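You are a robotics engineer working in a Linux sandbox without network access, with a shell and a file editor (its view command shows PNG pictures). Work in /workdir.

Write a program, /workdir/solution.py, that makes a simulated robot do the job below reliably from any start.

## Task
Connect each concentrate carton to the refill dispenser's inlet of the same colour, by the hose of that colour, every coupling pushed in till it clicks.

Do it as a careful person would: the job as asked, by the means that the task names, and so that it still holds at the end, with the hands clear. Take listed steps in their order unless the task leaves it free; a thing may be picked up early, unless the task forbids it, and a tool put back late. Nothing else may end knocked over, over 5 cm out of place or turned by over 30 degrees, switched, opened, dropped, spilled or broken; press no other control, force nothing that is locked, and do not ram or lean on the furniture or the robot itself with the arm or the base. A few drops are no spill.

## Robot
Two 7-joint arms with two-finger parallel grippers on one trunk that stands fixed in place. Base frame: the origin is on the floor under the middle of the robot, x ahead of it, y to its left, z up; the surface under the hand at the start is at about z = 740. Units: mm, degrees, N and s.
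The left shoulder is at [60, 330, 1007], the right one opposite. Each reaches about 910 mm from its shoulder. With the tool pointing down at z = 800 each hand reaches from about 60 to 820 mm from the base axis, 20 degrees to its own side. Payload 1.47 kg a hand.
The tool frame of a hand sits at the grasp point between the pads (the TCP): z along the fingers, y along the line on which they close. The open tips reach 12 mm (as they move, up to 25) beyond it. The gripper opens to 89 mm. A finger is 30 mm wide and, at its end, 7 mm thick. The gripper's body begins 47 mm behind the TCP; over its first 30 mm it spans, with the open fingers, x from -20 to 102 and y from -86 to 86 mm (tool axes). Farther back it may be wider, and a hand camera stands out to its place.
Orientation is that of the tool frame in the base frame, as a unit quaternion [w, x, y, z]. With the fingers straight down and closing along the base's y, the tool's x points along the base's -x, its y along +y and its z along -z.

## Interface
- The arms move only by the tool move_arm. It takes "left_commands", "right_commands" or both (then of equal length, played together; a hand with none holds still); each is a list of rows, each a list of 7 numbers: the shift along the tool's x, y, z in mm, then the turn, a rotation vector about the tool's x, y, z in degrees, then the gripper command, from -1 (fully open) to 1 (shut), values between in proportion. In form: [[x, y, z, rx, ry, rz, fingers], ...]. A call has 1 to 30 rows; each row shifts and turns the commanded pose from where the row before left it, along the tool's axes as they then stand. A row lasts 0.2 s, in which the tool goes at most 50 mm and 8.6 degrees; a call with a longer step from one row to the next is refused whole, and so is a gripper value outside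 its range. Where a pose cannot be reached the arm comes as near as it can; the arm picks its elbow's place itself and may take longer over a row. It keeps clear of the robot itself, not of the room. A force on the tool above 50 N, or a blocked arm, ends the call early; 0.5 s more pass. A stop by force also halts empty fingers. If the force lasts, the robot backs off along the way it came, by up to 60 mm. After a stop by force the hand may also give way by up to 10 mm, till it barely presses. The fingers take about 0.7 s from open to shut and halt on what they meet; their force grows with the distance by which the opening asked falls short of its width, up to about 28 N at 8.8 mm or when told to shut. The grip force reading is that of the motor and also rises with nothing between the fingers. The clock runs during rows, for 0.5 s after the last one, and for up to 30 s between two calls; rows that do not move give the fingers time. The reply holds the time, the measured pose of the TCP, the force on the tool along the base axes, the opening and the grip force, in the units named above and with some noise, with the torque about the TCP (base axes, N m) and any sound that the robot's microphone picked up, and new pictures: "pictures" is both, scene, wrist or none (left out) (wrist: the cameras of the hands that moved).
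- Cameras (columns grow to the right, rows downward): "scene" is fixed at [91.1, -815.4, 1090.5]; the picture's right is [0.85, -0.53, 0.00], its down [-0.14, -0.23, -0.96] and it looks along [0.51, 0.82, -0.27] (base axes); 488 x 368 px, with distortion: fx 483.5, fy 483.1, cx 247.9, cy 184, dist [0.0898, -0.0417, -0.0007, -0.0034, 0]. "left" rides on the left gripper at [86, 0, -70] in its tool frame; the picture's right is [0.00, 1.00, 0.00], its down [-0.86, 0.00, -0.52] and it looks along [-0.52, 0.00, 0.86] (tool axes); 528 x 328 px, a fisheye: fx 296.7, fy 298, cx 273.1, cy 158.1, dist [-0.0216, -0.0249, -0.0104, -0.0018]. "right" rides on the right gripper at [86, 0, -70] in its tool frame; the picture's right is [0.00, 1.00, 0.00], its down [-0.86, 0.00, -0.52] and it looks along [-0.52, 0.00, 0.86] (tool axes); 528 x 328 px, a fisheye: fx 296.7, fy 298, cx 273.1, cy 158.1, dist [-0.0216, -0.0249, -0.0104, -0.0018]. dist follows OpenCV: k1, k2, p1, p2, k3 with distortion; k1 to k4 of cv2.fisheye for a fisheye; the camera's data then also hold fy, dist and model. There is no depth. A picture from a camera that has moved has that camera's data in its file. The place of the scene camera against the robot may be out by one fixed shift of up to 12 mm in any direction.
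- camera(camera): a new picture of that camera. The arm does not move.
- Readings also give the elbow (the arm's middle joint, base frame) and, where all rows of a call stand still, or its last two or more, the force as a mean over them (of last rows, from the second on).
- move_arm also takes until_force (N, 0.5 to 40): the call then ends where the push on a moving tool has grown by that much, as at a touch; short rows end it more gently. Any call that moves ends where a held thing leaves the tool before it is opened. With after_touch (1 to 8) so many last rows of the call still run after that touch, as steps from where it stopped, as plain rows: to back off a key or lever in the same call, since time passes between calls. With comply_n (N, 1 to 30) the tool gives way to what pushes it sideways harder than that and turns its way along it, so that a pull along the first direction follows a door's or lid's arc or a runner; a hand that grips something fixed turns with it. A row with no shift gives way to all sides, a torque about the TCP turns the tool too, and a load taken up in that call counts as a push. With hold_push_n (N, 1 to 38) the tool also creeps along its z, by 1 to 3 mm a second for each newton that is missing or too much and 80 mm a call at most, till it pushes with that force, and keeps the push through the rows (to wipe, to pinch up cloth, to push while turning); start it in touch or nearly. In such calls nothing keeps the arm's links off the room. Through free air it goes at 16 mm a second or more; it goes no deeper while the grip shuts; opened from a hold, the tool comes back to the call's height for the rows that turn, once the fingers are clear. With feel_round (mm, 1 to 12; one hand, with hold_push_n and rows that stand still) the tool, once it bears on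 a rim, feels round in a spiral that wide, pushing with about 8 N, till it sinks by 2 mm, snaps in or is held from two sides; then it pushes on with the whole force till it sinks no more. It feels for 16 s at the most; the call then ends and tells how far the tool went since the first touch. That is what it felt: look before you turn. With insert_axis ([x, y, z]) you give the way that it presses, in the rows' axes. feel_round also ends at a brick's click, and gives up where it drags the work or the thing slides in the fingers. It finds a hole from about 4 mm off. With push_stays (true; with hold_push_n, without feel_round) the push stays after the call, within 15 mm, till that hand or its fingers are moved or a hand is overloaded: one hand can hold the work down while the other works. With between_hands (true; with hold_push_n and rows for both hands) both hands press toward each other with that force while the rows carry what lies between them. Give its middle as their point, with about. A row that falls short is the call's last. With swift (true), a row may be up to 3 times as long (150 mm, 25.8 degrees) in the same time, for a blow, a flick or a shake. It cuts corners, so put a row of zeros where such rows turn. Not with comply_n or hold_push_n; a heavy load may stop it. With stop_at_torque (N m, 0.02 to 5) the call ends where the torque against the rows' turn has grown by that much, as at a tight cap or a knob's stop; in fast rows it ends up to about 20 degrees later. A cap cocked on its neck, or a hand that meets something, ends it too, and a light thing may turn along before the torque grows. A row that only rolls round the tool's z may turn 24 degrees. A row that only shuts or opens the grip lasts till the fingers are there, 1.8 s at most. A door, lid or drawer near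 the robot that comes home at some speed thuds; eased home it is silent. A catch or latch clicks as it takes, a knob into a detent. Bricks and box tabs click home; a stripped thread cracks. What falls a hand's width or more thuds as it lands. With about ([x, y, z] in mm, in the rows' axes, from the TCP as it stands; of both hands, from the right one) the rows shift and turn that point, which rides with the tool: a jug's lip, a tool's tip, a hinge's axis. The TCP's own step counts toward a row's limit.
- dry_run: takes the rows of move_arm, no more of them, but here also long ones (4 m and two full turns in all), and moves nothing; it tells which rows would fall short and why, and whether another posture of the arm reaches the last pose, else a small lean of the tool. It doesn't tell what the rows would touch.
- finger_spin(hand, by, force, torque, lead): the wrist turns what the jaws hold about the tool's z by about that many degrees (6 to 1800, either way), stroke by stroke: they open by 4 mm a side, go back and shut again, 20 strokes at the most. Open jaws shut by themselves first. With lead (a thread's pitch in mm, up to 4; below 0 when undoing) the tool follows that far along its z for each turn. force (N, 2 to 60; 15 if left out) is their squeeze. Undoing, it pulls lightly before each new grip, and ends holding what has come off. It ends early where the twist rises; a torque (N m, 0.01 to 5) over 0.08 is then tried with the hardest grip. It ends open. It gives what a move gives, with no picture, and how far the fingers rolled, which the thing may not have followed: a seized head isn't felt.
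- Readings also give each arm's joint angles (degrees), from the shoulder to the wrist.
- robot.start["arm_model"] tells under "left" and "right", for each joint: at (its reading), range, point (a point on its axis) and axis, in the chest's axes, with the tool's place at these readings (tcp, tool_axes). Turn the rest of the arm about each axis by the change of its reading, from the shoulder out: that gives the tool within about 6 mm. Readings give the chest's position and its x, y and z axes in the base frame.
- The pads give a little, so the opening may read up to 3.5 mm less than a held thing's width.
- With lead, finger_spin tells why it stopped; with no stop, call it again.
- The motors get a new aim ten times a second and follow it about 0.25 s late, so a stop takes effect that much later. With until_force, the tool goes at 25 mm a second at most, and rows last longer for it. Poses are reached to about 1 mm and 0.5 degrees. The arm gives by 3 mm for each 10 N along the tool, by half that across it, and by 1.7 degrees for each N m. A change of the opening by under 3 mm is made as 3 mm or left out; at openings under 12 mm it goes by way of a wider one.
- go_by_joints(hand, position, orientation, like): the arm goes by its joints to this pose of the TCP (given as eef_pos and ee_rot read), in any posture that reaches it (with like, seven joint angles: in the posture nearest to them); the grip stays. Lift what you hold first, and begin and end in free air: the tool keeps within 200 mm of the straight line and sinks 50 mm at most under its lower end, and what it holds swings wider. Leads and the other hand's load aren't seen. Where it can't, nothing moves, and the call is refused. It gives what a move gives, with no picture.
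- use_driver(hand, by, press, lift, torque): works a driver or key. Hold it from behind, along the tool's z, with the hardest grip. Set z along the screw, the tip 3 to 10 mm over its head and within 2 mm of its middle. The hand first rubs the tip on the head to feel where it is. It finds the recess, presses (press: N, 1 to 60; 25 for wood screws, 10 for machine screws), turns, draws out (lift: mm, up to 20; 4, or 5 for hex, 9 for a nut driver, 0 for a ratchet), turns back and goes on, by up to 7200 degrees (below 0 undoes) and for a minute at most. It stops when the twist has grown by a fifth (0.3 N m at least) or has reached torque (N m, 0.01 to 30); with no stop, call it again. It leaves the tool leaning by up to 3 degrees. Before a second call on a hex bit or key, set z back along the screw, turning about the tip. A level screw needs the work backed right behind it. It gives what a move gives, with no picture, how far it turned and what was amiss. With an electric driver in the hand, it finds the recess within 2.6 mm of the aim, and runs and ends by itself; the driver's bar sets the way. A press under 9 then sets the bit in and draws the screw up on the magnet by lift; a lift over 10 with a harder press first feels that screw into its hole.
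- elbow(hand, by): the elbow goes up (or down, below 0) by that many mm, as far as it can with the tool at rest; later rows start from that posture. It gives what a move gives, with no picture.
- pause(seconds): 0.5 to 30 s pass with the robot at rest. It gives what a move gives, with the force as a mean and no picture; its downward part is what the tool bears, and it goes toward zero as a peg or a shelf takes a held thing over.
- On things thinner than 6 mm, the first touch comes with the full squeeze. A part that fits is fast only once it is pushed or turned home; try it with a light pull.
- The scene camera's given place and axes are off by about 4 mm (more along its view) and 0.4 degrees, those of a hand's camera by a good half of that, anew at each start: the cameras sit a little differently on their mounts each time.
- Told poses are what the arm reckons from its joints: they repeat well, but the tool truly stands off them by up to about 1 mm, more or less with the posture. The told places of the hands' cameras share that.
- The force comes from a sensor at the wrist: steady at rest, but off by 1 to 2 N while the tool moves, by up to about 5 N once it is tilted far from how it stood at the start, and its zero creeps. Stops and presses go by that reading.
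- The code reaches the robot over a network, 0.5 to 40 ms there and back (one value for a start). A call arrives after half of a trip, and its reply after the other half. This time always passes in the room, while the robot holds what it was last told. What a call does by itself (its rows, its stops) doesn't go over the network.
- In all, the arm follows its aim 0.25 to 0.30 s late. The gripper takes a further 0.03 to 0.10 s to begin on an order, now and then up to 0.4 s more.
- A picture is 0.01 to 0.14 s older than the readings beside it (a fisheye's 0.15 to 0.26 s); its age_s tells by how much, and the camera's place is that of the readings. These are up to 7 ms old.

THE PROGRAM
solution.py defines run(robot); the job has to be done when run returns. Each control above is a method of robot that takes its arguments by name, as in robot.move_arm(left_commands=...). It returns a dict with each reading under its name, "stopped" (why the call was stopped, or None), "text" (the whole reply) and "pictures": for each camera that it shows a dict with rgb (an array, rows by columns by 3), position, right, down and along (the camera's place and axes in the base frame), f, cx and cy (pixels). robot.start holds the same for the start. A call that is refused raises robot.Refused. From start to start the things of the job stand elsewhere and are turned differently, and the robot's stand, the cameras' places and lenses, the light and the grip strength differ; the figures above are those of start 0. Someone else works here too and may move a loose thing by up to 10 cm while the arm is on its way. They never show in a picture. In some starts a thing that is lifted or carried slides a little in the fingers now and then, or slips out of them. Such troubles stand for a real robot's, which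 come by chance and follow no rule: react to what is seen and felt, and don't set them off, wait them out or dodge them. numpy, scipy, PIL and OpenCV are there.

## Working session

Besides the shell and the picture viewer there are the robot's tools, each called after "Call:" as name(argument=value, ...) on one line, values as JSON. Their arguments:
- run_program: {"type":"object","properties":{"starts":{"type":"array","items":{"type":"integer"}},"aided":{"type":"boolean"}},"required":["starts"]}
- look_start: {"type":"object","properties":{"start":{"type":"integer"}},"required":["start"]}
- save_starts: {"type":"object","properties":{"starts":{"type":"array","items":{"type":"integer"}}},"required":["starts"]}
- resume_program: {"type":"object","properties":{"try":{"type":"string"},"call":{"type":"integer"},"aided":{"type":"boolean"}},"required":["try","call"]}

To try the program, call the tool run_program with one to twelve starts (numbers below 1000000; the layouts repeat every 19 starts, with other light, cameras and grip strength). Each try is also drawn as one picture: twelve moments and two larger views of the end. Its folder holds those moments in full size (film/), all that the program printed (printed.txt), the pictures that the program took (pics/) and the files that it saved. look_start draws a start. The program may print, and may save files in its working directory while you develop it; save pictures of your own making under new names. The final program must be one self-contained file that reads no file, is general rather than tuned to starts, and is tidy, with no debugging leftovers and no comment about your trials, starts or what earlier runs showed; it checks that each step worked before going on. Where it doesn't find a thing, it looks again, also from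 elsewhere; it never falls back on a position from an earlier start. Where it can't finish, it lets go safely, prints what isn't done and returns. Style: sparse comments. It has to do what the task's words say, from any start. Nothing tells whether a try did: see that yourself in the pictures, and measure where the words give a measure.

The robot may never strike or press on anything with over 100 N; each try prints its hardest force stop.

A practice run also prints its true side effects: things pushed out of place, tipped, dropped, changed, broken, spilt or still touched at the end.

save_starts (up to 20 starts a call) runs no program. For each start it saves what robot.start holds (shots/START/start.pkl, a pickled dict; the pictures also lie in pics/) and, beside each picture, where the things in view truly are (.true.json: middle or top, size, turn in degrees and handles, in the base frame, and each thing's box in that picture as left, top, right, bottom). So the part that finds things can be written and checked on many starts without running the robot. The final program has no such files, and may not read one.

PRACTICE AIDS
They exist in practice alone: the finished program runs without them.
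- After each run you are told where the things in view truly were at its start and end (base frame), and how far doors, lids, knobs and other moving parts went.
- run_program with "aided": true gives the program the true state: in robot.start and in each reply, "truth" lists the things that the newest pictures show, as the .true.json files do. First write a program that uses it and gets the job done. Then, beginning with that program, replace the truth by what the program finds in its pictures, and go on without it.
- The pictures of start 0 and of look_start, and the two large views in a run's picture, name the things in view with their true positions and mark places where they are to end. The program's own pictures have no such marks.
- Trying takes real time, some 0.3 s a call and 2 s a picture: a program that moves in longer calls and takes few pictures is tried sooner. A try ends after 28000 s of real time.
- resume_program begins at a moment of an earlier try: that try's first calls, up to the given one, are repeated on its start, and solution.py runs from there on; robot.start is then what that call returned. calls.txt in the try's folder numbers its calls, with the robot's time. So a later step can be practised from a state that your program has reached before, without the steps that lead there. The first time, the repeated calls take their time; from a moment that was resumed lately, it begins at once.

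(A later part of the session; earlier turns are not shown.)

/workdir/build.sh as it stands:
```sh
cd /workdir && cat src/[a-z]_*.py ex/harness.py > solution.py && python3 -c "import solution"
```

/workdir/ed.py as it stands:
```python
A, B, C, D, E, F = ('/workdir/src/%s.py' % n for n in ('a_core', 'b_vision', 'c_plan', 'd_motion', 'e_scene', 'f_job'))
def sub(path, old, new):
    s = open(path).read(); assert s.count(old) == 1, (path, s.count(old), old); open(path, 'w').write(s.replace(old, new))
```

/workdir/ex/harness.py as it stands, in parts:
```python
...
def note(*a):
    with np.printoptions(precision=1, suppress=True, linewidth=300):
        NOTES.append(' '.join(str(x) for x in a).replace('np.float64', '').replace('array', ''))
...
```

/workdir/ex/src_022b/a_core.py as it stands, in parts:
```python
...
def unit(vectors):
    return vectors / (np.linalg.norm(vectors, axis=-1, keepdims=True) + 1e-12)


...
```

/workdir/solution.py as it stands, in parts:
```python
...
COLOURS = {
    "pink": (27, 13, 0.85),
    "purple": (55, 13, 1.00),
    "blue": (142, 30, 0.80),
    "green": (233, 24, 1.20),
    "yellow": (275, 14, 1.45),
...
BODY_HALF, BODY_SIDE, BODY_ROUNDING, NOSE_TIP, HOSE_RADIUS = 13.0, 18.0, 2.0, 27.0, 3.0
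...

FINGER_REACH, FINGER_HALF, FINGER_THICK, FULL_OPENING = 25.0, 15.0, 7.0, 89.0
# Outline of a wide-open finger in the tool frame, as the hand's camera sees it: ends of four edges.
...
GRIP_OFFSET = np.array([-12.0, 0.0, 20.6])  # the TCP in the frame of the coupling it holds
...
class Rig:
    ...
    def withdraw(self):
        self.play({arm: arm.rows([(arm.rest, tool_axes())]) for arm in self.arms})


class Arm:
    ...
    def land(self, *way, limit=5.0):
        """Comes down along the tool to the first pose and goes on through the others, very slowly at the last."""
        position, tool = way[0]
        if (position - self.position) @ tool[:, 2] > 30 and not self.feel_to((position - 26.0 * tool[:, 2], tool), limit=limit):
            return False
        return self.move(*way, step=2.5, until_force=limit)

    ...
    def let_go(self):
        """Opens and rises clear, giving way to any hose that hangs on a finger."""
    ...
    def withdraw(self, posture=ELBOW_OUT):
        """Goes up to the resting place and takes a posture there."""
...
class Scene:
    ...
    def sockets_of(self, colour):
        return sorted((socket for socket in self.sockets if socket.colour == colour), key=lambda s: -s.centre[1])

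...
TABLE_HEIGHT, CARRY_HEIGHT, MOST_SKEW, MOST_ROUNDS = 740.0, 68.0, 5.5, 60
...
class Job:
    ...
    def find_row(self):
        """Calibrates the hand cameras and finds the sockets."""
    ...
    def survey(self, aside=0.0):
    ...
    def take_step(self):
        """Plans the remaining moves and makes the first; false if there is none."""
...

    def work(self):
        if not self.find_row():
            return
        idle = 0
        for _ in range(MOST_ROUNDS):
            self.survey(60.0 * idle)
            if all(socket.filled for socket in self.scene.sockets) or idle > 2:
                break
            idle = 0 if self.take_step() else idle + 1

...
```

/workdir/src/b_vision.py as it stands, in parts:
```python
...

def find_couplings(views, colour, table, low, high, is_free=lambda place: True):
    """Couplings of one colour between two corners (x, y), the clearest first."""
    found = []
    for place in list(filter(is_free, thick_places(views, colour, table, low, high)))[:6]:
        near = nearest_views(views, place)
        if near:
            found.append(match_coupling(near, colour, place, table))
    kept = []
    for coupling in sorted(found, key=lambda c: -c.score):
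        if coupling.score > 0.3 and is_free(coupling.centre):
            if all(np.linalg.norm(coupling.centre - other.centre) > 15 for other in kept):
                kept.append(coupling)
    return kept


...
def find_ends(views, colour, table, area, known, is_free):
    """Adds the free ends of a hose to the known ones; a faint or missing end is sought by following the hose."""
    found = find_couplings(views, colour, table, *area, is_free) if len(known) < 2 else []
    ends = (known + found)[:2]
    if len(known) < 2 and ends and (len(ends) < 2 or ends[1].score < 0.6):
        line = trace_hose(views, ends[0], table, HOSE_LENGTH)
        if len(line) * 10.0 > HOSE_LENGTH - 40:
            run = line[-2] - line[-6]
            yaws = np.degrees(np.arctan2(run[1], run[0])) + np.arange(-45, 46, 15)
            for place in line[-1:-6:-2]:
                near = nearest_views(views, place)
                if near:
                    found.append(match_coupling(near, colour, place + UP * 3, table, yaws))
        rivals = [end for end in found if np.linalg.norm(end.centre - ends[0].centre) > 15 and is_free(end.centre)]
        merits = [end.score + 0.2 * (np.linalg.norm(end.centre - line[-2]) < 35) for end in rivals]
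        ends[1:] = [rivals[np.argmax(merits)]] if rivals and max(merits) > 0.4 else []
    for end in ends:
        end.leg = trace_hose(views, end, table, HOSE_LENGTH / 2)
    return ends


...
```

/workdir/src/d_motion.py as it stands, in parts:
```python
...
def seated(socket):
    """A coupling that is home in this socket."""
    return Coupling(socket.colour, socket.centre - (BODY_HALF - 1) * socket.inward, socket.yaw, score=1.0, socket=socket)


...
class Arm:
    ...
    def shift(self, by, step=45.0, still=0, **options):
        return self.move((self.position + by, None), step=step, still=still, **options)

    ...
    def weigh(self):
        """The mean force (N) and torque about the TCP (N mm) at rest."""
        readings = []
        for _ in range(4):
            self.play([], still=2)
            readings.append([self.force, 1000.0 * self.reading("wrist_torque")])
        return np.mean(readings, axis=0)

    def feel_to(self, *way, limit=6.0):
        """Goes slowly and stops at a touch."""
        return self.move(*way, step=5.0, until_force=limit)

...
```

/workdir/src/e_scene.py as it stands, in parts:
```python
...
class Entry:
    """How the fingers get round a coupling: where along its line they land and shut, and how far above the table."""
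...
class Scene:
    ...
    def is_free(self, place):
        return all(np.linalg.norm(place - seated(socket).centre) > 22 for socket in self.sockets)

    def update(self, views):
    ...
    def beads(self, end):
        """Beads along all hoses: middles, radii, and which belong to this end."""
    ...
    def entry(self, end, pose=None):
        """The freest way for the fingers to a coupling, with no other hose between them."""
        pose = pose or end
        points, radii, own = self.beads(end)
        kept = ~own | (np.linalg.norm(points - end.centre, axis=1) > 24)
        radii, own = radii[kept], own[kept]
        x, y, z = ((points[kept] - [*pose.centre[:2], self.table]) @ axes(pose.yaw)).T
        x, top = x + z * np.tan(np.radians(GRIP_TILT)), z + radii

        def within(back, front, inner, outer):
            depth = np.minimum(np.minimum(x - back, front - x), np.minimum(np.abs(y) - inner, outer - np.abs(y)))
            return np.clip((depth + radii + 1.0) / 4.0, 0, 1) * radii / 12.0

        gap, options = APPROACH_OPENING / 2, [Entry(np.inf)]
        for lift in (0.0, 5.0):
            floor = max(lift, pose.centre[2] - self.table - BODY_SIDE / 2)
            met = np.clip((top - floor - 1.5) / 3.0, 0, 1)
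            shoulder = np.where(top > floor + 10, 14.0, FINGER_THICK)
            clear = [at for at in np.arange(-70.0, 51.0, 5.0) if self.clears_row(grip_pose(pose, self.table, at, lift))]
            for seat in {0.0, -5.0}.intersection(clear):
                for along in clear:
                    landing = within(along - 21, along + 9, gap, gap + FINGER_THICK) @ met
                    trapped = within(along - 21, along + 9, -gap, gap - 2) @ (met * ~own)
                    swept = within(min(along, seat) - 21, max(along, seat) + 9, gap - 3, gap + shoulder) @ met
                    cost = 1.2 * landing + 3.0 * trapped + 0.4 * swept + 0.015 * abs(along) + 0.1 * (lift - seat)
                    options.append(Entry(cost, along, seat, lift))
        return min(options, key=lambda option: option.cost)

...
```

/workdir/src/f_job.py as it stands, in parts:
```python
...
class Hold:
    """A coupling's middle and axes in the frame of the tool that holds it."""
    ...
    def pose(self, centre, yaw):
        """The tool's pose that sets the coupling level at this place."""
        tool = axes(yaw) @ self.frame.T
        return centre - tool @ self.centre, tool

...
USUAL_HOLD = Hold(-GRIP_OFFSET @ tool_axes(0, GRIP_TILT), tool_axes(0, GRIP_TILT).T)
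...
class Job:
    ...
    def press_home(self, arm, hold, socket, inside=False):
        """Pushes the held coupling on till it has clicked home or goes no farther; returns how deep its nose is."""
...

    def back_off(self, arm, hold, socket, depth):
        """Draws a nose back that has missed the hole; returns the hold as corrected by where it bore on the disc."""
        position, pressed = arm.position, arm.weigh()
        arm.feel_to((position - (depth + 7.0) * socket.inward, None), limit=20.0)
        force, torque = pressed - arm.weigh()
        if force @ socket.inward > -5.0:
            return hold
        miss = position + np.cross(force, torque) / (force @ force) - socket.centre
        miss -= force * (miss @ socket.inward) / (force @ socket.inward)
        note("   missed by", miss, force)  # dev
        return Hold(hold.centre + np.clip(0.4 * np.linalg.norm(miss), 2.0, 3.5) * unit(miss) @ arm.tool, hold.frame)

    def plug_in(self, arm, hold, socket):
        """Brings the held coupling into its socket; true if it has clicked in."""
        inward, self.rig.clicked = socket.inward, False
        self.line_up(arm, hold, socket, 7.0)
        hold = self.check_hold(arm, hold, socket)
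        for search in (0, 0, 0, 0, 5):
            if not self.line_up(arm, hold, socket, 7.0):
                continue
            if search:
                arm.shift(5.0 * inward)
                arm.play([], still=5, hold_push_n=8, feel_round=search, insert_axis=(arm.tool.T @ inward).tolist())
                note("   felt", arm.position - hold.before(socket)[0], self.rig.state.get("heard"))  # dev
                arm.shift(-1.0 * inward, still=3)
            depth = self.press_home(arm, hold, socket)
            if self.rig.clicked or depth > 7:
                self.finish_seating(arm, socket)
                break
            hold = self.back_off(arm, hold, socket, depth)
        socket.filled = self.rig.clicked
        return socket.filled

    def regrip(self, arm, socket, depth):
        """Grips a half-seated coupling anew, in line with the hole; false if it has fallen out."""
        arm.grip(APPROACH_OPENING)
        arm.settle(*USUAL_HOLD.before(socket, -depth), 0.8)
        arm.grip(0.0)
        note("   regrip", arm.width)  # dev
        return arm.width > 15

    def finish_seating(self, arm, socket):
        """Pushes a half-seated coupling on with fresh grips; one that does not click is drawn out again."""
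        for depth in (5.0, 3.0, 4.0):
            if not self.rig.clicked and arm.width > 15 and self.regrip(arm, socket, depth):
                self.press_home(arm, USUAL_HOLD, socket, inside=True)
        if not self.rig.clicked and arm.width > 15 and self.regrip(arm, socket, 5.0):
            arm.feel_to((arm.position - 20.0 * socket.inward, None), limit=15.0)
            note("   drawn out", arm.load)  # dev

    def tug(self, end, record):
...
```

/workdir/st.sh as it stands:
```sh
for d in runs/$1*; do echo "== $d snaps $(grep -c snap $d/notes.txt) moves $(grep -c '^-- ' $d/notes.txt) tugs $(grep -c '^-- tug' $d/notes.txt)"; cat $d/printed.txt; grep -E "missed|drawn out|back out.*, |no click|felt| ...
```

```bash
cd /workdir; cat > e10.py <<'EOF'
from ed import *
old = open(F).read()
a = old.index("    def back_off(self"); b = old.index("    def plug_in(self")
new = '''    def back_off(self, arm, hold, socket, depth):
        """Draws a nose back that has missed the hole; returns the hold as corrected by where it bore on the disc."""
        inward, position, pressed = socket.inward, arm.position, arm.weigh()
        arm.shift(-(max(depth, 0.0) + 9.0) * inward, step=5.0)
        force, torque = pressed - arm.weigh()
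        if force @ inward > -5.0:
            return hold
        miss = position + np.cross(force, torque) / (force @ force) - socket.centre
        miss -= force * (miss @ inward) / (force @ inward)
        note("   missed by", miss, force)  # dev
        error = np.clip(0.4 * np.linalg.norm(miss), 2.0, 3.5) * unit(miss) + (1.0 - depth) * inward
        return Hold(hold.centre + error @ arm.tool, hold.frame)

'''
open(F, 'w').write(old[:a] + new + old[b:])
sub(F, '''        for depth in (5.0, 3.0, 4.0):
            if not self.rig.clicked and arm.width > 15 and self.regrip(arm, socket, depth):
                self.press_home(arm, USUAL_HOLD, socket, inside=True)
        if not self.rig.clicked and arm.width > 15 and self.regrip(arm, socket, 5.0):
            arm.feel_to((arm.position - 20.0 * socket.inward, None), limit=15.0)
''', '''        for depth in (5.0, 3.0, 4.0):
            if self.rig.clicked or not self.regrip(arm, socket, depth):
                return
            self.press_home(arm, USUAL_HOLD, socket, inside=True)
        if not self.rig.clicked and self.regrip(arm, socket, 5.0):
            arm.feel_to((arm.position - 20.0 * socket.inward, None), limit=15.0)
''')
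sub(E, '''        return all(np.linalg.norm(place - seated(socket).centre) > 22 for socket in self.sockets)
''', '''        """Whether a place lies before the row and away from its sockets."""
        return place[0] < self.face - 7 and all(np.linalg.norm(place - seated(s).centre) > 22 for s in self.sockets)
''')
sub(E, '''        pose = pose or end
        points, radii, own = self.beads(end)
''', '''        pose = pose or end
        if not self.is_free(pose.centre):
            return Entry(np.inf)
        points, radii, own = self.beads(end)
''')
sub(B, '''        rivals = [end for end in found if np.linalg.norm(end.centre - ends[0].centre) > 15 and is_free(end.centre)]
''', '''        rivals = [end for end in found
                  if np.linalg.norm(end.centre - ends[0].centre) > 15 and (end.score > 0.75 or is_free(end.centre))]
''')
sub(B, "low, high, is_free=lambda place: True):", "low, high, is_free):")
EOF
python e10.py; sh build.sh; for r in 024_start122 024_start123 024_start124 026_start131 026_start147; do echo == $r; grep -B5 "FAILED pick" runs/$r/notes.txt | grep -vE "^(plan|survey|--$)" | cut -c1-150; done
```

```text
== 024_start122
-- 180 right purple [420.5 117.  751.3] -58 plug [539.  34. 780.]
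   socket purple [551.  34. 780.] (([548.9,  34.2, 779.6]), (-0.2), 1.0)
   stop 185 ('right', ([404.3,  82.6, 906.1]), ([-0.1, -0.3, -0.6])) out of reach
   entry inf 0.0 0.0 0.0
FAILED pick
== 024_start123
   stop 167 ('right', ([565.1, 109.7, 901.5]), ([0. , 0.1, 0.2])) out of reach
   coupling [596.6 152.7 747.5] ypr [30.9  0.8 -0.1] 1.00
   entry 0.0 0.0 0.0 0.0
   stop 170 ('right', ([565.1, 109.8, 901.5]), ([-0.1, -0.1,  0.2])) out of reach
   stop 171 ('right', ([567.7, 109.4, 897.2]), ([-0.1, -0.2,  0.6])) out of reach
FAILED pick
== 024_start124
   stop 243 ('right', ([537.5,  99.6, 908.4]), ([0. , 0.5, 0.2])) out of reach
   coupling [556.2 114.2 748.3] ypr [ 3.3  2.1 -0.4] 0.99
   entry 0.0 0.0 0.0 0.0
   stop 248 ('right', ([522. , 109.7, 873. ]), ([-0.1,  0.5,  0. ])) out of reach
   stop 249 ('right', ([527.8, 108.3, 853.7]), ([-0.2,  0.4,  0.1])) out of reach
FAILED pick
== 026_start131
-- 599 left blue [579.  178.5 749.7] 45 plug [635. 196. 780.]
   socket blue [647. 196. 780.] (([648.7, 195.2, 778.4]), (0.1), 1.0)
   coupling [579.2 178.  749.2] ypr [46.7 -5.4  3.5] 0.99
   entry 1.2 5.0 0.0 5.0
   stop 611 ('left', ([573. , 171.5, 784.7]), ([ 0.7, -0.5, -0.2])) stopped in row 10 (left hand): the force on the tool changed by as muc
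FAILED pick
-- 622 left blue [579.5 178.3 749.3] 46 plug [636.7 195.2 778.4]
   socket blue [648.7 195.2 778.4] (([648.5, 195.3, 778.5]), (-0.0), 1.0)
   coupling [579.2 177.2 750.3] ypr [47.3 -4.9  3.2] 0.99
   entry 1.2 5.0 0.0 0.0
   stop 634 ('left', ([573.3, 169.4, 784.7]), ([0.4, 0.5, 0.9])) stopped in row 9 (left hand): the force on the tool changed by as much
FAILED pick
== 026_start147
-- 160 left purple [580.6 174.4 756. ] 72 plug [638. -65. 780.]
   socket purple [650. -65. 780.] (([650.7, -64.9, 780.3]), (-0.8), 1.0)
   coupling [582.1 177.  752.6] ypr [ 73.2 -13.7  -7.2] 0.99
   entry inf 0.0 0.0 0.0
FAILED pick
   cannot reach right -59 1.06
-- 184 left purple [580.5 174.5 755.8] 72 plug [638.7 -64.9 780.3]
   socket purple [650.7 -64.9 780.3] (([650.2, -64.8, 780.7]), (-0.8), 1.0)
   coupling [582.  176.9 752.8] ypr [ 73.5 -12.9  -6.6] 0.99
   entry inf 0.0 0.0 0.0
FAILED pick
-- 347 right yellow [ 623.  -151.8  752.2] 26 plug [ 635. -185.  780.]
   socket yellow [ 647. -185.  780.] (([ 649.2, -183.4,  779.6]), (-0.5), 1.0)
   coupling [ 624.  -151.7  749.9] ypr [27.3  4.3  3.7] 0.97
   entry inf 0.0 0.0 0.0
FAILED pick
-- 368 right yellow [ 622.7 -151.9  753.3] 26 plug [ 637.2 -183.4  779.6]
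   socket yellow [ 649.2 -183.4  779.6] (([ 649.1, -183.6,  779.2]), (-0.3), 1.0)
   coupling [ 623.3 -151.5  750.1] ypr [27.9  4.8  5.4] 0.96
   entry inf 0.0 0.0 0.0
FAILED pick
```

Call:
run_program(starts=[156,163,169,155,167])

```text
start 156: the program ran to its end; ended at 2624 s after 1273 calls; force stops 0; side effects: none; picture: runs/027_start156/film.png
truly, at the start (base frame, mm): purple hose middle [460.0, -19.0, 745.0]; purple hose coupling middle [545.0, 95.0, 749.0], turned -51.0 degrees; purple hose coupling middle [585.0, 37.0, 749.0], turned -50.0 degrees; blue hose middle [414.0, 295.0, 744.0]; blue hose coupling middle [550.0, 258.0, 749.0], turned -122.0 degrees; blue hose coupling middle [508.0, 190.0, 749.0], turned -122.0 degrees; pink hose middle [438.0, -92.0, 745.0]; pink hose coupling middle [557.0, -132.0, 750.0], turned -123.0 degrees; pink hose coupling middle [569.0, -101.0, 749.0], turned -82.0 degrees; green hose middle [409.0, -280.0, 745.0]; green hose coupling middle [517.0, -382.0, 749.0], turned -120.0 degrees; green hose coupling middle [539.0, -306.0, 749.0], turned -124.0 degrees; yellow hose middle [406.0, -251.0, 751.0]; yellow hose coupling middle [541.0, -265.0, 750.0], turned 79.0 degrees; yellow hose coupling middle [529.0, -224.0, 749.0], turned 112.0 degrees
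truly, at the end (base frame, mm): purple hose middle [528.0, 93.0, 770.0]; purple hose coupling middle [639.0, 235.0, 780.0], turned -88.0 degrees; purple hose coupling middle [639.0, -65.0, 780.0], turned -90.0 degrees; blue hose middle [530.0, -24.0, 769.0]; blue hose coupling middle [639.0, 144.0, 780.0], turned -88.0 degrees; blue hose coupling middle [639.0, -146.0, 780.0], turned -89.0 degrees; pink hose middle [516.0, 14.0, 761.0]; pink hose coupling middle [639.0, -25.0, 780.0], turned -92.0 degrees; pink hose coupling middle [639.0, 55.0, 780.0], turned -89.0 degrees; green hose middle [534.0, -172.0, 766.0]; green hose coupling middle [639.0, -106.0, 780.0], turned -88.0 degrees; green hose coupling middle [639.0, -264.0, 780.0], turned -92.0 degrees; yellow hose middle [549.0, -221.0, 767.0]; yellow hose coupling middle [639.0, -355.0, 780.0], turned 88.0 degrees; yellow hose coupling middle [639.0, -186.0, 779.0], turned 91.0 degrees; sweeper wheel middle [640.0, 582.0, 770.0], turned -90.0 degrees

start 163: the program ran to its end; ended at 2095 s after 995 calls; force stops 0; side effects: none; picture: runs/027_start163/film.png
truly, at the start (base frame, mm): purple hose middle [392.0, 60.0, 744.0]; purple hose coupling middle [504.0, 146.0, 749.0], turned -69.0 degrees; purple hose coupling middle [533.0, 71.0, 749.0], turned -69.0 degrees; blue hose middle [367.0, 321.0, 744.0]; blue hose coupling middle [505.0, 293.0, 749.0], turned -118.0 degrees; blue hose coupling middle [468.0, 222.0, 749.0], turned -118.0 degrees; pink hose middle [477.0, 66.0, 752.0]; pink hose coupling middle [607.0, 45.0, 749.0], turned -108.0 degrees; pink hose coupling middle [582.0, -31.0, 749.0], turned -108.0 degrees; green hose middle [450.0, -347.0, 744.0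]; green hose coupling middle [589.0, -322.0, 749.0], turned -63.0 degrees; green hose coupling middle [553.0, -250.0, 749.0], turned -63.0 degrees; yellow hose middle [451.0, -165.0, 744.0]; yellow hose coupling middle [591.0, -177.0, 749.0], turned -78.0 degrees; yellow hose coupling middle [575.0, -98.0, 749.0], turned -78.0 degrees; floor cleaner carton middle [732.0, 195.0, 790.0], turned -90.0 degrees
truly, at the end (base frame, mm): purple hose middle [523.0, 136.0, 759.0]; purple hose coupling middle [639.0, 285.0, 780.0], turned -88.0 degrees; purple hose coupling middle [638.0, -14.0, 780.0], turned -92.0 degrees; blue hose middle [521.0, 49.0, 768.0]; blue hose coupling middle [639.0, 195.0, 780.0], turned -88.0 degrees; blue hose coupling middle [638.0, -95.0, 780.0], turned -91.0 degrees; pink hose middle [514.0, 98.0, 763.0]; pink hose coupling middle [639.0, 106.0, 780.0], turned -90.0 degrees; pink hose coupling middle [639.0, 25.0, 780.0], turned -90.0 degrees; green hose middle [506.0, -135.0, 763.0]; green hose coupling middle [639.0, -215.0, 780.0], turned -90.0 degrees; green hose coupling middle [639.0, -55.0, 780.0], turned -89.0 degrees; yellow hose middle [506.0, -220.0, 759.0]; yellow hose coupling middle [638.0, -306.0, 780.0], turned -93.0 degrees; yellow hose coupling middle [638.0, -135.0, 780.0], turned -89.0 degrees; sweeper wheel middle [641.0, 632.0, 770.0], turned -90.0 degrees

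start 169: the program ran to its end; ended at 1498 s after 781 calls; force stops 0; side effects: none; picture: runs/027_start169/film.png
truly, at the start (base frame, mm): purple hose middle [413.0, 197.0, 744.0]; purple hose coupling middle [552.0, 148.0, 749.0], turned -126.0 degrees; purple hose coupling middle [492.0, 85.0, 750.0], turned -126.0 degrees; blue hose middle [429.0, 230.0, 749.0]; blue hose coupling middle [549.0, 296.0, 749.0], turned -79.0 degrees; blue hose coupling middle [568.0, 238.0, 750.0], turned -71.0 degrees; pink hose middle [458.0, 58.0, 744.0]; pink hose coupling middle [592.0, 97.0, 749.0], turned -93.0 degrees; pink hose coupling middle [595.0, 16.0, 749.0], turned -91.0 degrees; green hose middle [437.0, -222.0, 745.0]; green hose coupling middle [505.0, -348.0, 749.0], turned -137.0 degrees; green hose coupling middle [558.0, -290.0, 750.0], turned -137.0 degrees; yellow hose middle [451.0, -228.0, 748.0]; yellow hose coupling middle [586.0, -180.0, 749.0], turned -55.0 degrees; yellow hose coupling middle [530.0, -110.0, 750.0], turned -48.0 degrees
truly, at the end (base frame, mm): purple hose middle [524.0, 139.0, 766.0]; purple hose coupling middle [639.0, 293.0, 780.0], turned -89.0 degrees; purple hose coupling middle [639.0, -16.0, 780.0], turned -90.0 degrees; blue hose middle [521.0, 50.0, 763.0]; blue hose coupling middle [639.0, 195.0, 780.0], turned -89.0 degrees; blue hose coupling middle [639.0, -95.0, 780.0], turned -92.0 degrees; pink hose middle [506.0, 62.0, 757.0]; pink hose coupling middle [639.0, 105.0, 780.0], turned -90.0 degrees; pink hose coupling middle [638.0, 24.0, 780.0], turned -90.0 degrees; green hose middle [507.0, -134.0, 761.0]; green hose coupling middle [639.0, -215.0, 780.0], turned -90.0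 degrees; green hose coupling middle [639.0, -56.0, 780.0], turned -89.0 degrees; yellow hose middle [507.0, -219.0, 760.0]; yellow hose coupling middle [639.0, -305.0, 780.0], turned -90.0 degrees; yellow hose coupling middle [639.0, -136.0, 780.0], turned -89.0 degrees; sweeper wheel middle [641.0, 632.0, 770.0], turned -90.0 degrees

start 155: the program ran to its end; ended at 1480 s after 808 calls; force stops 0; side effects: none; picture: runs/027_start155/film.png
truly, at the start (base frame, mm): purple hose middle [273.0, 68.0, 744.0]; purple hose coupling middle [403.0, 124.0, 749.0], turned -83.0 degrees; purple hose coupling middle [413.0, 45.0, 749.0], turned -83.0 degrees; blue hose middle [316.0, 304.0, 744.0]; blue hose coupling middle [436.0, 379.0, 749.0], turned -75.0 degrees; blue hose coupling middle [457.0, 301.0, 749.0], turned -75.0 degrees; pink hose middle [356.0, 57.0, 745.0]; pink hose coupling middle [494.0, 97.0, 749.0], turned -96.0 degrees; pink hose coupling middle [486.0, 17.0, 749.0], turned -96.0 degrees; green hose middle [329.0, -209.0, 744.0]; green hose coupling middle [441.0, -288.0, 749.0], turned -109.0 degrees; green hose coupling middle [475.0, -215.0, 749.0], turned -106.0 degrees; yellow hose middle [354.0, -78.0, 744.0]; yellow hose coupling middle [493.0, -115.0, 749.0], turned -89.0 degrees; yellow hose coupling middle [486.0, -35.0, 749.0], turned -88.0 degrees; floor cleaner carton middle [632.0, 245.0, 790.0], turned -90.0 degrees
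truly, at the end (base frame, mm): purple hose middle [422.0, 184.0, 764.0]; purple hose coupling middle [538.0, 335.0, 780.0], turned -88.0 degrees; purple hose coupling middle [539.0, 35.0, 780.0], turned -91.0 degrees; blue hose middle [421.0, 100.0, 765.0]; blue hose coupling middle [538.0, 245.0, 780.0], turned -90.0 degrees; blue hose coupling middle [539.0, -45.0, 780.0], turned -91.0 degrees; pink hose middle [407.0, 112.0, 757.0]; pink hose coupling middle [539.0, 156.0, 780.0], turned -91.0 degrees; pink hose coupling middle [539.0, 75.0, 780.0], turned -90.0 degrees; green hose middle [406.0, -84.0, 762.0]; green hose coupling middle [539.0, -165.0, 780.0], turned -90.0 degrees; green hose coupling middle [539.0, -5.0, 780.0], turned -89.0 degrees; yellow hose middle [408.0, -168.0, 759.0]; yellow hose coupling middle [539.0, -255.0, 780.0], turned -90.0 degrees; yellow hose coupling middle [539.0, -85.0, 780.0], turned -90.0 degrees; bleach carton middle [633.0, 335.0, 790.0], turned -90.0 degrees

start 167: the program ran to its end; ended at 1891 s after 944 calls; force stops 0; side effects: none; picture: runs/027_start167/film.png
truly, at the start (base frame, mm): purple hose middle [329.0, 139.0, 774.0]; purple hose coupling middle [421.0, 245.0, 751.0], turned -41.0 degrees; purple hose coupling middle [463.0, 155.0, 752.0], turned 8.0 degrees; blue hose middle [347.0, 406.0, 744.0]; blue hose coupling middle [488.0, 414.0, 749.0], turned -103.0 degrees; blue hose coupling middle [469.0, 336.0, 749.0], turned -103.0 degrees; pink hose middle [365.0, 60.0, 744.0]; pink hose coupling middle [508.0, 58.0, 749.0], turned -105.0 degrees; pink hose coupling middle [482.0, -16.0, 749.0], turned -106.0 degrees; green hose middle [311.0, -177.0, 744.0];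 green hose coupling middle [397.0, -288.0, 749.0], turned -126.0 degrees; green hose coupling middle [442.0, -229.0, 749.0], turned -129.0 degrees; yellow hose middle [357.0, -117.0, 748.0]; yellow hose coupling middle [477.0, -55.0, 749.0], turned -49.0 degrees; yellow hose coupling middle [462.0, -37.0, 749.0], turned -69.0 degrees; whitener carton middle [633.0, -165.0, 790.0], turned -90.0 degrees
truly, at the end (base frame, mm): purple hose middle [426.0, 191.0, 764.0]; purple hose coupling middle [539.0, 339.0, 780.0], turned -90.0 degrees; purple hose coupling middle [539.0, 36.0, 780.0], turned 90.0 degrees; blue hose middle [420.0, 102.0, 771.0]; blue hose coupling middle [539.0, 245.0, 780.0], turned -89.0 degrees; blue hose coupling middle [539.0, -44.0, 780.0], turned -91.0 degrees; pink hose middle [406.0, 118.0, 759.0]; pink hose coupling middle [539.0, 156.0, 780.0], turned -90.0 degrees; pink hose coupling middle [539.0, 76.0, 780.0], turned -90.0 degrees; green hose middle [407.0, -82.0, 759.0]; green hose coupling middle [539.0, -165.0, 780.0], turned -90.0 degrees; green hose coupling middle [539.0, -5.0, 780.0], turned -90.0 degrees; yellow hose middle [407.0, -173.0, 760.0]; yellow hose coupling middle [538.0, -263.0, 780.0], turned -93.0 degrees; yellow hose coupling middle [539.0, -85.0, 780.0], turned -89.0 degrees; bleach carton middle [633.0, 339.0, 790.0], turned -90.0 degrees
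```

```bash
cd /workdir; sh st.sh 027; grep -E "^-- |pinch [0-9]|FAILED|tug held|entry" runs/027_start156/notes.txt | cut -c1-120 | paste -sd' ' | sed 's/ -- /\n/g' | sed 's/  */ /g' | cut -c1-170
```

```text
== runs/027_start155 snaps 10 moves 14 tugs 0
   probe back -0.4 [-0.4  0.2 -0.2]
   no click: push 38 touch 3.9 depth 19.2 [-38.2  -0.6   0.6]
   regrip 18.0
   no click: push 11 touch 0.9 depth 1.5 [-14.9   0.6   5.8]
   missed by [ 0.  -2.4 -2.1] [-15.3   0.2   5.3]
   probe back 6.6 [-1.6 -1.3 -0.1]
   hooked [-4.2 -0.6  1. ]
== runs/027_start156 snaps 10 moves 38 tugs 19
   no click: push 10 touch 2.7 depth 2.7 [-14.5  -1.9   4.3]
   missed by [ 0.   1.3 -0.5] [-14.6  -1.8   4.1]
   no click: push 12 touch 0.8 depth 0.8 [-16.   -2.6   5.3]
   missed by [ 0.  -1.3 -1. ] [-15.8  -2.6   5.2]
FAILED pick
FAILED pick
FAILED pick
   seat doubtful blue [ 649.7 -146.   780.3] 0.24024790855255954 0.1329896
   seat moved blue [ 649.7 -146.   780.3] [ 638.  -144.1  783.9] -2.9406415179398095
   hooked [-1.5 -0.4 -1.1]
   tug held [ 3.1 -1.1  0. ]
   tug held [ 4.3 -0.2 -0. ]
   hooked [ 0.8 -0.1 -0.8]
FAILED pick
   hooked [-1.8 -0.7 -2.2]
FAILED pick
   hooked [-3.   0.9 -1.4]
   tug held [ 2.9  0.  -0.5]
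   no click: push 11 touch 0.5 depth 2.0 [-15.1  -1.2   2.4]
   missed by [ 0.  -0.1  4.2] [-15.1  -0.8   2.2]
   no click: push 37 touch 2.6 depth 19.8 [-38.5  -0.4   1.3]
   regrip 18.5
   probe back 0.7 [-0.6 -0.2  0.3]
== runs/027_start163 snaps 10 moves 25 tugs 4
FAILED carry
   width 5.1
FAILED pick
   width 4.5
FAILED pick
FAILED carry
== runs/027_start167 snaps 10 moves 22 tugs 1
   width 8.0
FAILED pick
   width 8.4
FAILED pick
   seat doubtful yellow [ 548.2 -259.2  779.8] 0.1992007615044713 0.2
   seat doubtful yellow [ 548.2 -259.2  779.8] 0.19152629701420665 0.19455954
   width 9.9
FAILED pick
   seat doubtful yellow [ 548.2 -259.2  779.8] 0.1826712405309081 0.19963261
   seat doubtful yellow [ 548.2 -259.2  779.8] 0.191734598018229 0.1946311
   seat doubtful yellow [ 548.2 -259.2  779.8] 0.19415615499019623 0.19625457
   seat doubtful yellow [ 548.2 -259.2  779.8] 0.18815049016848207 0.19918424
   seat doubtful yellow [ 548.2 -259.2  779.8] 0.1780994269065559 0.19963153
   seat doubtful yellow [ 548.2 -259.2  779.8] 0.19088876992464066 0.19594887
== runs/027_start169 snaps 10 moves 15 tugs 0
   no click: push 11 touch 0.3 depth -0.0 [-14.3  -3.2   6. ]
   missed by [ 0.   3.3 -1.3] [-14.3  -3.5   5.9]
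   probe back -1.7 [-0.8 -0.2 -0.3]
-- 17 right purple [581.9 34.9 752.7] 38 plug [635. -65. 780.] entry 0.0 0.0 0.0 0.0
76 left purple [542.4 93.5 750.9] 37 park [552. 188.9 749. ] entry 0.0 0.0 0.0 0.0
102 left blue [506.5 189.2 749.5] -32 park [552. 113.3 749. ] entry 0.0 0.0 0.0 0.0
128 left purple [559.4 198.8 751.4] 52 plug [635. 235. 780.] entry 0.0 0.0 0.0 0.0
185 right yellow [ 527.9 -223.5 750.4] 22 plug [ 638. -185. 780.] entry 0.2 0.0 0.0 0.0
281 left pink [541.1 -92. 754.3] -37 plug [635. 55. 780.] entry 2.8 15.0 0.0 0.0
tug 346 left pink [631.4 19.2 775.9] [586.1 39.2 799.9] [-60.6 -23.5 0. ] pinch 4.8
364 right blue [591.5 160.6 754.3] 2 plug [ 635. -143. 780.] entry inf 0.0 0.0 0.0 FAILED pick
379 left blue [591.5 160.7 753.9] 2 plug [ 638.6 -143.4 781.5] entry 0.0 0.0 0.0 0.0
440 right green [ 516. -379.3 748.1] -54 park [ 554.4 -400.9 749. ] entry 0.0 0.0 0.0 0.0
tug 466 right green [ 622. -300.2 750.2] [ 567. -256.3 766.5] [-64.6 -7.3 0. ] pinch 0.0
tug 482 right green [ 615.8 -305.1 750.3] [ 586.6 -277.6 767.1] [-63.3 14.9 0. ] pinch 0.0
498 right pink [605.6 -21.8 755.9] -29 plug [635. -23. 780.] entry inf 0.0 0.0 0.0 FAILED pick
518 left pink [605.7 -21.8 755.6] -29 plug [638.3 -23. 781. ] entry inf 0.0 0.0 0.0 FAILED pick
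tug 538 right pink [605.8 -21.7 755.7] [571.2 -2.6 780.6] [-40. -0.7 0. ] pinch 5.2
557 right pink [575.8 -21.2 766.5] -31 plug [638.6 -25.9 779.8] entry 0.0 0.0 0.0 0.0
615 right green [ 545.1 -408.4 749.8] -55 park [ 554.6 -310.2 749. ] entry 0.0 0.0 0.0 0.0
641 left blue [501.2 153.1 750.3] 71 plug [635. 145. 780.] entry 3.8 -40.0 0.0 0.0
tug 696 right yellow [ 608.1 -270.3 754.3] [ 578.2 -243.4 771.6] [-63.6 13.5 0. ] pinch 5.5
tug 715 right green [ 625.2 -276.4 750.8] [ 517.1 -159.4 766.5] [-30.2 57.5 0. ] pinch 5.2
tug 734 right green [ 608.2 -205.2 750.6] [ 537.2 -134.8 766.5] [-65. -0.2 0. ] pinch 0.0
tug 750 right green [ 610.9 -206.2 750.9] [493.1 -98.9 766.5] [-64.9 -3. 0. ] pinch 0.0
766 right green [ 559.1 -290.4 751.3] -46 plug [ 635. -104. 780.] entry 0.0 0.0 0.0 0.0
tug 821 right yellow [ 590.2 -189.9 753. ] [515.2 -60. 772.9] [-28.3 28.3 0. ] pinch 3.5
tug 840 right green [ 626.7 -121.4 751.6] [582.8 -81.5 767.1] [-40. -1.9 0. ] pinch 0.0
tug 859 right green [ 627.4 -121.3 752.1] [582.8 -81.4 766.5] [-39.9 -2.2 0. ] pinch 4.5
tug 878 right yellow [ 607.4 -133.9 753.2] [546.8 -82.3 772.8] [-49.5 42.1 0. ] pinch 5.2
tug 897 left green [622. 1.2 752.6] [581.8 1.7 770.4] [-27.9 28.6 0. ] pinch 0.0
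tug 912 right green [622.3 0.9 752.8] [582.2 -2.4 770.9] [-30.5 25.9 0. ] pinch 0.0
tug 927 right yellow [602.4 -24.4 752.1] [512.8 -29.4 767.6] [-43.3 -48.4 0. ] pinch 0.0
tug 943 right green [620.5 -1.8 752.6] [496. -36.5 772.3] [-56. -33.1 0. ] pinch 5.2 tug held [ 3.1 -1.1 0. ]
tug 962 right yellow [619.5 -31.6 757.8] [521.7 -51.3 766.5] [-48.8 -43. 0. ] pinch 0.0
tug 977 right yellow [620.8 -32.4 757.4] [523.9 -56.7 767.3] [-46.7 -45.2 0. ] pinch 3.2 tug held [ 4.3 -0.2 -0. ]
1002 right yellow [603.5 -65.3 757.9] 6 plug [ 638. -356. 780.] entry 2.8 -50.0 0.0 0.0 FAILED pick
1029 right yellow [606. -63.8 756.8] 6 plug [ 637.9 -352.9 780.4] entry 1.8 -40.0 0.0 0.0 FAILED pick
tug 1056 right yellow [609.4 -61.4 760.6] [550.3 -67. 770.6] [-60.9 -22.7 0. ] pinch 5.5 tug held [ 2.9 0. -0.5]
1081 right yellow [573.3 -59.2 758.2] 15 plug [ 636.4 -352.7 779.7] entry 0.6 -5.0 0.0 0.0
1207 right green [528.1 -8.8 759.3] 82 plug [ 635. -263. 780.] entry 1.3 -10.0 -5.0 0.0
```

```bash
cd /workdir; for r in 027_start163 027_start167; do echo == $r; grep -B6 -E "FAILED" runs/$r/notes.txt | grep -vE "^(plan|survey|--$|   socket)" | cut -c1-150; done; grep -B8 -A2 hooked runs/027_start155/notes.txt | cut -c1-150
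```

```text
== 027_start163
-- 73 left blue [504.2 294.9 749.2] -25 park [555.  330.4 749. ]
   coupling [503.5 294.1 749.7] ypr [-27.1   1.7  -0.3] 0.96
   entry 0.0 0.0 0.0 0.0
   stop 86 ('left', ([520.7, 317.5, 828.6]), ([0.1, 0.3, 0.3])) stopped in row 7 (left hand): the held thing left the tool; the comman
   carried [ 0.1 -0.2 -0.1]
FAILED carry
-- 833 left pink [479.5 -14.6 750.5] -44 plug [638.  25. 780.]
   coupling [479.3 -15.8 749.2] ypr [-45.6   2.2  -2.6] 0.51
   entry 3.0 -70.0 0.0 0.0
   width 5.1
FAILED pick
-- 880 left pink [488.2  -1.8 751.4] -50 plug [637.8  25.  780.1]
   coupling [488.4  -2.3 749.3] ypr [-49.5   1.8  -1. ] 0.90
   entry 6.0 -70.0 0.0 0.0
   width 4.5
FAILED pick
   coupling [528.7 -37.8 749.6] ypr [-48.    1.6  -0.2] 1.00
   entry 3.1 -35.0 0.0 5.0
   back out [-13.4  14.9   0. ]
   stop 926 ('left', ([537.7,   0.8, 833.9]), ([0.1, 0.3, 0.2])) stopped in row 8 (left hand): the held thing left the tool; the comman
   carried [-0.1 -0.1 -0.6]
FAILED carry
== 027_start167
   stop 420 ('left', ([530.9, 336.8, 819.6]), ([-0.7, -1. ,  0.5])) stopped in row 16 (left hand): the force on the tool changed by as muc
   coupling [428.7 248.3 754. ] ypr [ 42.5   3.8 -20.5] 0.95
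   entry 0.0 0.0 0.0 0.0
   width 8.0
FAILED pick
-- 452 left purple [431.4 249.  751.2] 42 plug [537.9 337.9 779.3]
   coupling [431.8 248.1 753.2] ypr [ 41.8   2.6 -26.5] 0.98
   entry 0.0 0.0 0.0 0.0
   width 8.4
FAILED pick
-- 694 left purple [432.1 248.6 751.2] 42 plug [537.1 337.9 779.8]
   coupling [432.7 247.9 752.9] ypr [ 41.4   3.  -24.6] 0.98
   entry 0.0 0.0 0.0 0.0
   width 9.9
FAILED pick
   coupling [371.5 253.7 751.7] ypr [78.9 -4.6 -6. ] 0.95
   entry 2.1 35.0 0.0 0.0
   carried [-0.4 -1.1  0.3]
   in hand [ 0.3  0.  -0.1] -4.5 2.0
   stop 768 ('left', ([516.6, 253.8, 803.9]), ([-1. , -0.7,  1. ])) stopped in row 17 (left hand): the force on the tool changed by as muc
   probe back 6.6 [-1.6 -1.3 -0.1]
   heard snap push 23 touch 4.3 depth 13.6 [-27.5  -0.9   5. ]
   stop 798 ('left', ([529.1, 245.3, 807.1]), ([-1.4, -0.3,  0.7])) stopped in row 3 (left hand): the force on the tool changed by as much
   hooked [-4.2 -0.6  1. ]
survey 809 
cpu 103 calls 809
```

```bash
cd /workdir; cat > e11.py <<'EOF'
from ed import *
old = open(F).read()
a = old.index("    def work(self):")
new = '''    def clear_hands(self):
        """Lays down whatever is held, and withdraws both arms."""
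        for arm in self.rig.arms:
            if arm.opening == 0.0:
                arm.land((np.r_[arm.position[:2], self.scene.table + GRIP_OFFSET[2] + BODY_SIDE / 2], arm.tool))
            if arm.opening < FULL_OPENING:
                arm.let_go()
            arm.withdraw()

    def work(self):
        """Looks and moves by turns till every socket is filled; after an idle round it looks from elsewhere."""
        if not self.find_row():
            return
        idle = 0
        for _ in range(MOST_ROUNDS):
            try:
                self.survey(60.0 * idle)
                if all(socket.filled for socket in self.scene.sockets):
                    break
                idle = 0 if self.take_step() else idle + 1
            except (self.rig.robot.Refused, ValueError) as trouble:
                print(f"A move was given up: {trouble}")
                self.clear_hands()
                idle += 1
            if idle > 3:
                break

    def report(self):
        missing = {colour: 2 - sum(socket.filled for socket in self.scene.sockets_of(colour)) for colour in COLOURS}
        for colour, count in missing.items():
            if count:
                print(f"Not done: {count} of the {colour} hose's two couplings not clicked in.")
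        if not any(missing.values()):
            print("Done: every coupling has clicked in.")


def run(robot):
    job = Job(robot)
    job.work()
    job.report()
'''
open(F, 'w').write(old[:a] + new)
sub(A, "FINGER_REACH, FINGER_HALF, FINGER_THICK, FULL_OPENING = 25.0, 15.0, 7.0, 89.0", "FINGER_REACH, FINGER_THICK, FULL_OPENING = 25.0, 7.0, 89.0")
EOF
python e11.py; cat > final.sh <<'EOF'
cd /workdir && cat src/[a-z]_*.py | grep -v '# dev$' > solution.py && python3 -c "import solution"
EOF
sh final.sh; wc -l solution.py; awk 'length>120' solution.py | wc -l; awk 'length>120 {print FNR": "length}' solution.py | tr '\n' ' '; python -m pyflakes solution.py 2>&1 | head; cat src/c_plan.py
```

```text
1615 solution.py
24
320: 125 508: 122 660: 121 753: 121 887: 128 1021: 126 1023: 127 1195: 125 1244: 122 1245: 125 1263: 121 1268: 128 1269: 121 1307: 127 1320: 124 1324: 121 1338: 124 1366: 123 1370: 132 1393: 124 1446: 121 1482: 128 1490: 124 1568: 140 
python3.13: No module named pyflakes


PARK_DEPTH, LEG_POINTS, WIDEST_SPAN = 95.0, 16, 305.0


@dataclass
class Layout:
    """The hoses seen from above. A place is depth + 1j * y, with the depth measured back from the sockets.

    Ends 2k and 2k + 1 belong to hose k, and so do sockets 2k and 2k + 1.
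    """
    places: np.ndarray
    legs: np.ndarray  # from each end's nose to the middle of its hose
    over: np.ndarray  # over[a, b]: leg a lies on leg b
    plugged: np.ndarray
    movable: np.ndarray
    sockets: np.ndarray  # y; a plugged end has its own socket's
    park_ys: np.ndarray
    grips: np.ndarray  # bit sets of the arms and postures that serve each end,
    socket_grips: np.ndarray  # each socket,
    park_grips: np.ndarray  # and each parking place
    tolls: np.ndarray  # extra costs for an end's first move to each socket, then to each parking place
    hindrances: np.ndarray  # extra costs for taking an end before all others


def hanging_legs(ends, twins):
    """The U that a hose forms behind its two ends."""
    half_span = np.abs((ends - twins).imag) / 2
    apex = (ends + twins) / 2 + np.sqrt(np.maximum((HOSE_LENGTH / 2.18) ** 2 - half_span ** 2, 900.0))
    share = np.linspace(0, 1, LEG_POINTS)[:, None] ** 1.2 * np.pi / 2
    noses = np.array([ends, twins])[:, None] - 20.0
    return noses + (apex - noses).real * np.sin(share) + 1j * (apex - noses).imag * (1 - np.cos(share))


def passing(legs, start, goal):
    """For a straight way: which legs it crosses, each drawn on to the sockets, and their gaps to its two ends."""
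    length = np.abs(goal - start)[:, None] + 1e-3
    lines = np.concatenate([1j * legs[:1].imag, legs])
    local = (lines - start[:, None].astype("c8")) * ((goal - start + 1e-3).conj()[:, None] / length).astype("c8")
    along, aside = local.real.copy(), local.imag.copy()
    swaps = (aside[:-1] > 0) != (aside[1:] > 0)
    where = (along[1:] * aside[:-1] - along[:-1] * aside[1:]) / (aside[:-1] - aside[1:] + np.float32(1e-6))
    crossed = np.logical_xor.reduce(swaps & (where > 0) & (where < length))
    aside *= aside
    return crossed, *(np.sqrt((aside + (along - np.float32(end)) ** 2)[1:].min(axis=0)) for end in (0.0, length))


def schedule(layout, plans):
    """The moves of many plans in their order: the end, its parking place or -1, its socket, and whether it counts.

    For each end a plan holds when it is parked (never, if after it is plugged), when it is plugged, where it is
    parked, and for every other end whether it changes sockets with its twin.
    """
    rows, count = np.arange(len(plans))[:, None], len(layout.places)
    wanted = (plans[..., :2] <= plans[..., 1:2]) & layout.movable[:, None]
    order = np.argsort(np.where(wanted, plans[..., :2], 9.0).reshape(len(plans), -1), axis=1, kind="stable")
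    ends = order // 2
    spots = np.clip(plans[rows, ends, 2] * len(layout.park_ys), 0, len(layout.park_ys) - 1).astype(int)
    swaps = (plans[:, ::2, 3] > 0.5) & ~layout.plugged.reshape(-1, 2).any(axis=1)
    sockets = (np.arange(count) ^ swaps.repeat(2, axis=1))[rows, ends]
    return ends, np.where(order % 2, -1, spots), sockets, wanted.reshape(len(plans), -1)[rows, order]


def plan_costs(layout, plans):
    """Plays many plans on a simple model: a carried end passes over what it crosses and drags its hose behind."""
    moves = schedule(layout, plans)
    rows = np.arange(len(moves[0]))
    places, over, plugged, grips = (
        np.repeat(part[None], len(rows), axis=0) for part in (layout.places, layout.over, layout.plugged, layout.grips))
    legs = np.repeat(layout.legs.T[:, None].astype("c8"), len(rows), axis=1)
    guessed, moved, costs = np.zeros_like(plugged), np.zeros_like(plugged), np.zeros(len(rows))
    hoses = np.arange(len(layout.places)) // 2
    for turn, (end, park, socket, counts) in enumerate(zip(*(part.T for part in moves))):
        if not counts.any():
            break
        twin, parking = end ^ 1, park >= 0
        start, other = places[rows, end], places[rows, twin]
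        goal = np.where(parking, PARK_DEPTH + 1j * layout.park_ys[park], 12.0 + 1j * layout.sockets[socket])
        goal_grips = np.where(parking, layout.park_grips[park], layout.socket_grips[socket])
        foreign, others = hoses != (end // 2)[:, None], np.arange(len(hoses)) != end[:, None]
        loose, apart = ~plugged[rows, twin], (goal - other).imag
        sprung = 72.0 + 1j * (other.imag + np.sign(apart) * np.clip(0.8 * np.abs(apart) + 25.0, 70.0, 235.0))
        goal = np.where(parking & ~loose, sprung, goal)
        regrip = grips[rows, end] & layout.socket_grips[socket] == 0
        cost = parking * (0.9 + 5.0 * ((np.abs(goal - start) < 40.0) & ~regrip))
        cost += 15.0 * (grips[rows, end] & goal_grips == 0) + (parking & ~loose) * (np.abs(apart) - 260.0).clip(0) / 10.0
        cost += layout.tolls[end, np.where(parking, len(hoses) + park, socket)] * ~moved[rows, end]
        cost += layout.hindrances[end] * (turn == 0)

        doubt = 1.0 * (guessed | guessed[rows, end][:, None])
        crossed, gaps, goal_gaps = passing(legs, start, goal + 35.0 * ~parking)
        crossed &= others
        nearness = np.clip((32.0 + 20.0 * doubt - gaps) / (16.0 + 14.0 * doubt), 0, 1) * others
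        cost += (nearness * np.where(plugged | over[rows, :, end], 3.5, 1.2)).sum(axis=1)
        cost += parking * (np.clip((45.0 - goal_gaps) / 20.0, 0, 1) * others).sum(axis=1)

        on_end, on_twin = over[rows, :, end] & foreign, over[rows, :, twin] & foreign
        riding = np.maximum(1.0 * on_end, 0.7 * on_twin)
        above = riding.reshape(len(rows), -1, 2).max(axis=2).repeat(2, axis=1)
        anchored = plugged.reshape(len(rows), -1, 2).any(axis=2).repeat(2, axis=1)
        travel = np.abs(goal - start)
        links = crossed & ~over[rows, end]
        cost += (links * above * (2.5 + 1.0 * anchored)).sum(axis=1) + 4.0 * links[rows, twin]
        cost += (0.15 + (riding * ~plugged).max(axis=1) + 0.3 * above.max(axis=1)) * travel / 200.0
        over[rows, end] ^= crossed

        span = (other - goal).imag
        excess = np.abs(span) - np.clip(np.abs(span), 75.0, WIDEST_SPAN)
        pushed = other.real - 0.55 * (start - goal).real * np.clip((280.0 - np.abs(span)) / 100.0, 0, 1)
        cost += np.where(loose, np.abs(excess) / 40.0 + np.clip((48.0 - pushed) / 18.0, 0, 1.5), excess.clip(0) / 10.0)
        other = np.where(loose, np.maximum(pushed, 28.0) + 1j * (other.imag - np.sign(span) * excess), other)
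        places[rows, end], places[rows, twin] = goal, other
        legs[:, rows, end], legs[:, rows, twin] = hanging_legs(goal, other)
        plugged[rows, end], grips[rows, end] = ~parking, goal_grips
        guessed[rows, end] = guessed[rows, twin] = moved[rows, end] = True
        costs += counts * cost
    return costs


def vary(plans, movable, random):
    """Copies of the plans, each changed at one to three ends."""
    plans, rows = plans.copy(), np.arange(len(plans))
    for chance in (1.0, 0.5, 0.2):
        end = random.choice(movable, len(rows))
        park, plug, spot, swap = old = plans[rows, end].T
        a, b, c = random.random((3, len(rows)))
        never = np.full(len(rows), 2.0)
        options = np.array([
            old, (park, a, spot, swap), (park, a, spot, swap), (never, a, spot, swap), (never, plug, spot, swap),
            (np.minimum(park, 2.0 * (park > plug) + a * plug), plug, spot + 0.15 * (b - 0.5), swap),
            (park, plug, spot + 0.15 * (b - 0.5), swap), (a * plug, plug, b, swap), (a * c, c, b, swap),
            (plug, plug + a * (1 - plug), b, swap), (park, plug, spot, 1 - swap)])
        kind = random.integers(1, len(options), len(rows)) * (random.random(len(rows)) < chance)
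        plans[rows, end] = options[kind, :, rows]
    return plans


def best_plan(layout, earlier=None, crowd=256):
    """Anneals a crowd of plans, of which one is the earlier best; returns the best."""
    random, movable = np.random.default_rng(0), np.flatnonzero(layout.movable)
    plans = random.random((crowd, len(layout.places), 4)) * [1, 1, 1, 0] + [2, 0, 0, 0]
    if earlier is not None:
        plans[0] = earlier
    costs = plan_costs(layout, plans)
    best = costs.min(), plans[costs.argmin()].copy()
    for heat in np.geomspace(0.7, 0.12, 10 + 5 * len(movable) ** 2):
        trials = vary(plans, movable, random)
        trial_costs = plan_costs(layout, trials)
        taken = trial_costs < costs - heat * np.log(random.random(crowd))
        plans[taken], costs[taken] = trials[taken], trial_costs[taken]
        ranking = np.argsort(costs)
        parents = random.choice(ranking[:crowd // 3], 5)
        plans[ranking[-5:]], costs[ranking[-5:]] = plans[parents], costs[parents]
        if costs[ranking[0]] < best[0]:
            best = costs[ranking[0]], plans[ranking[0]].copy()
    return best[1]
```

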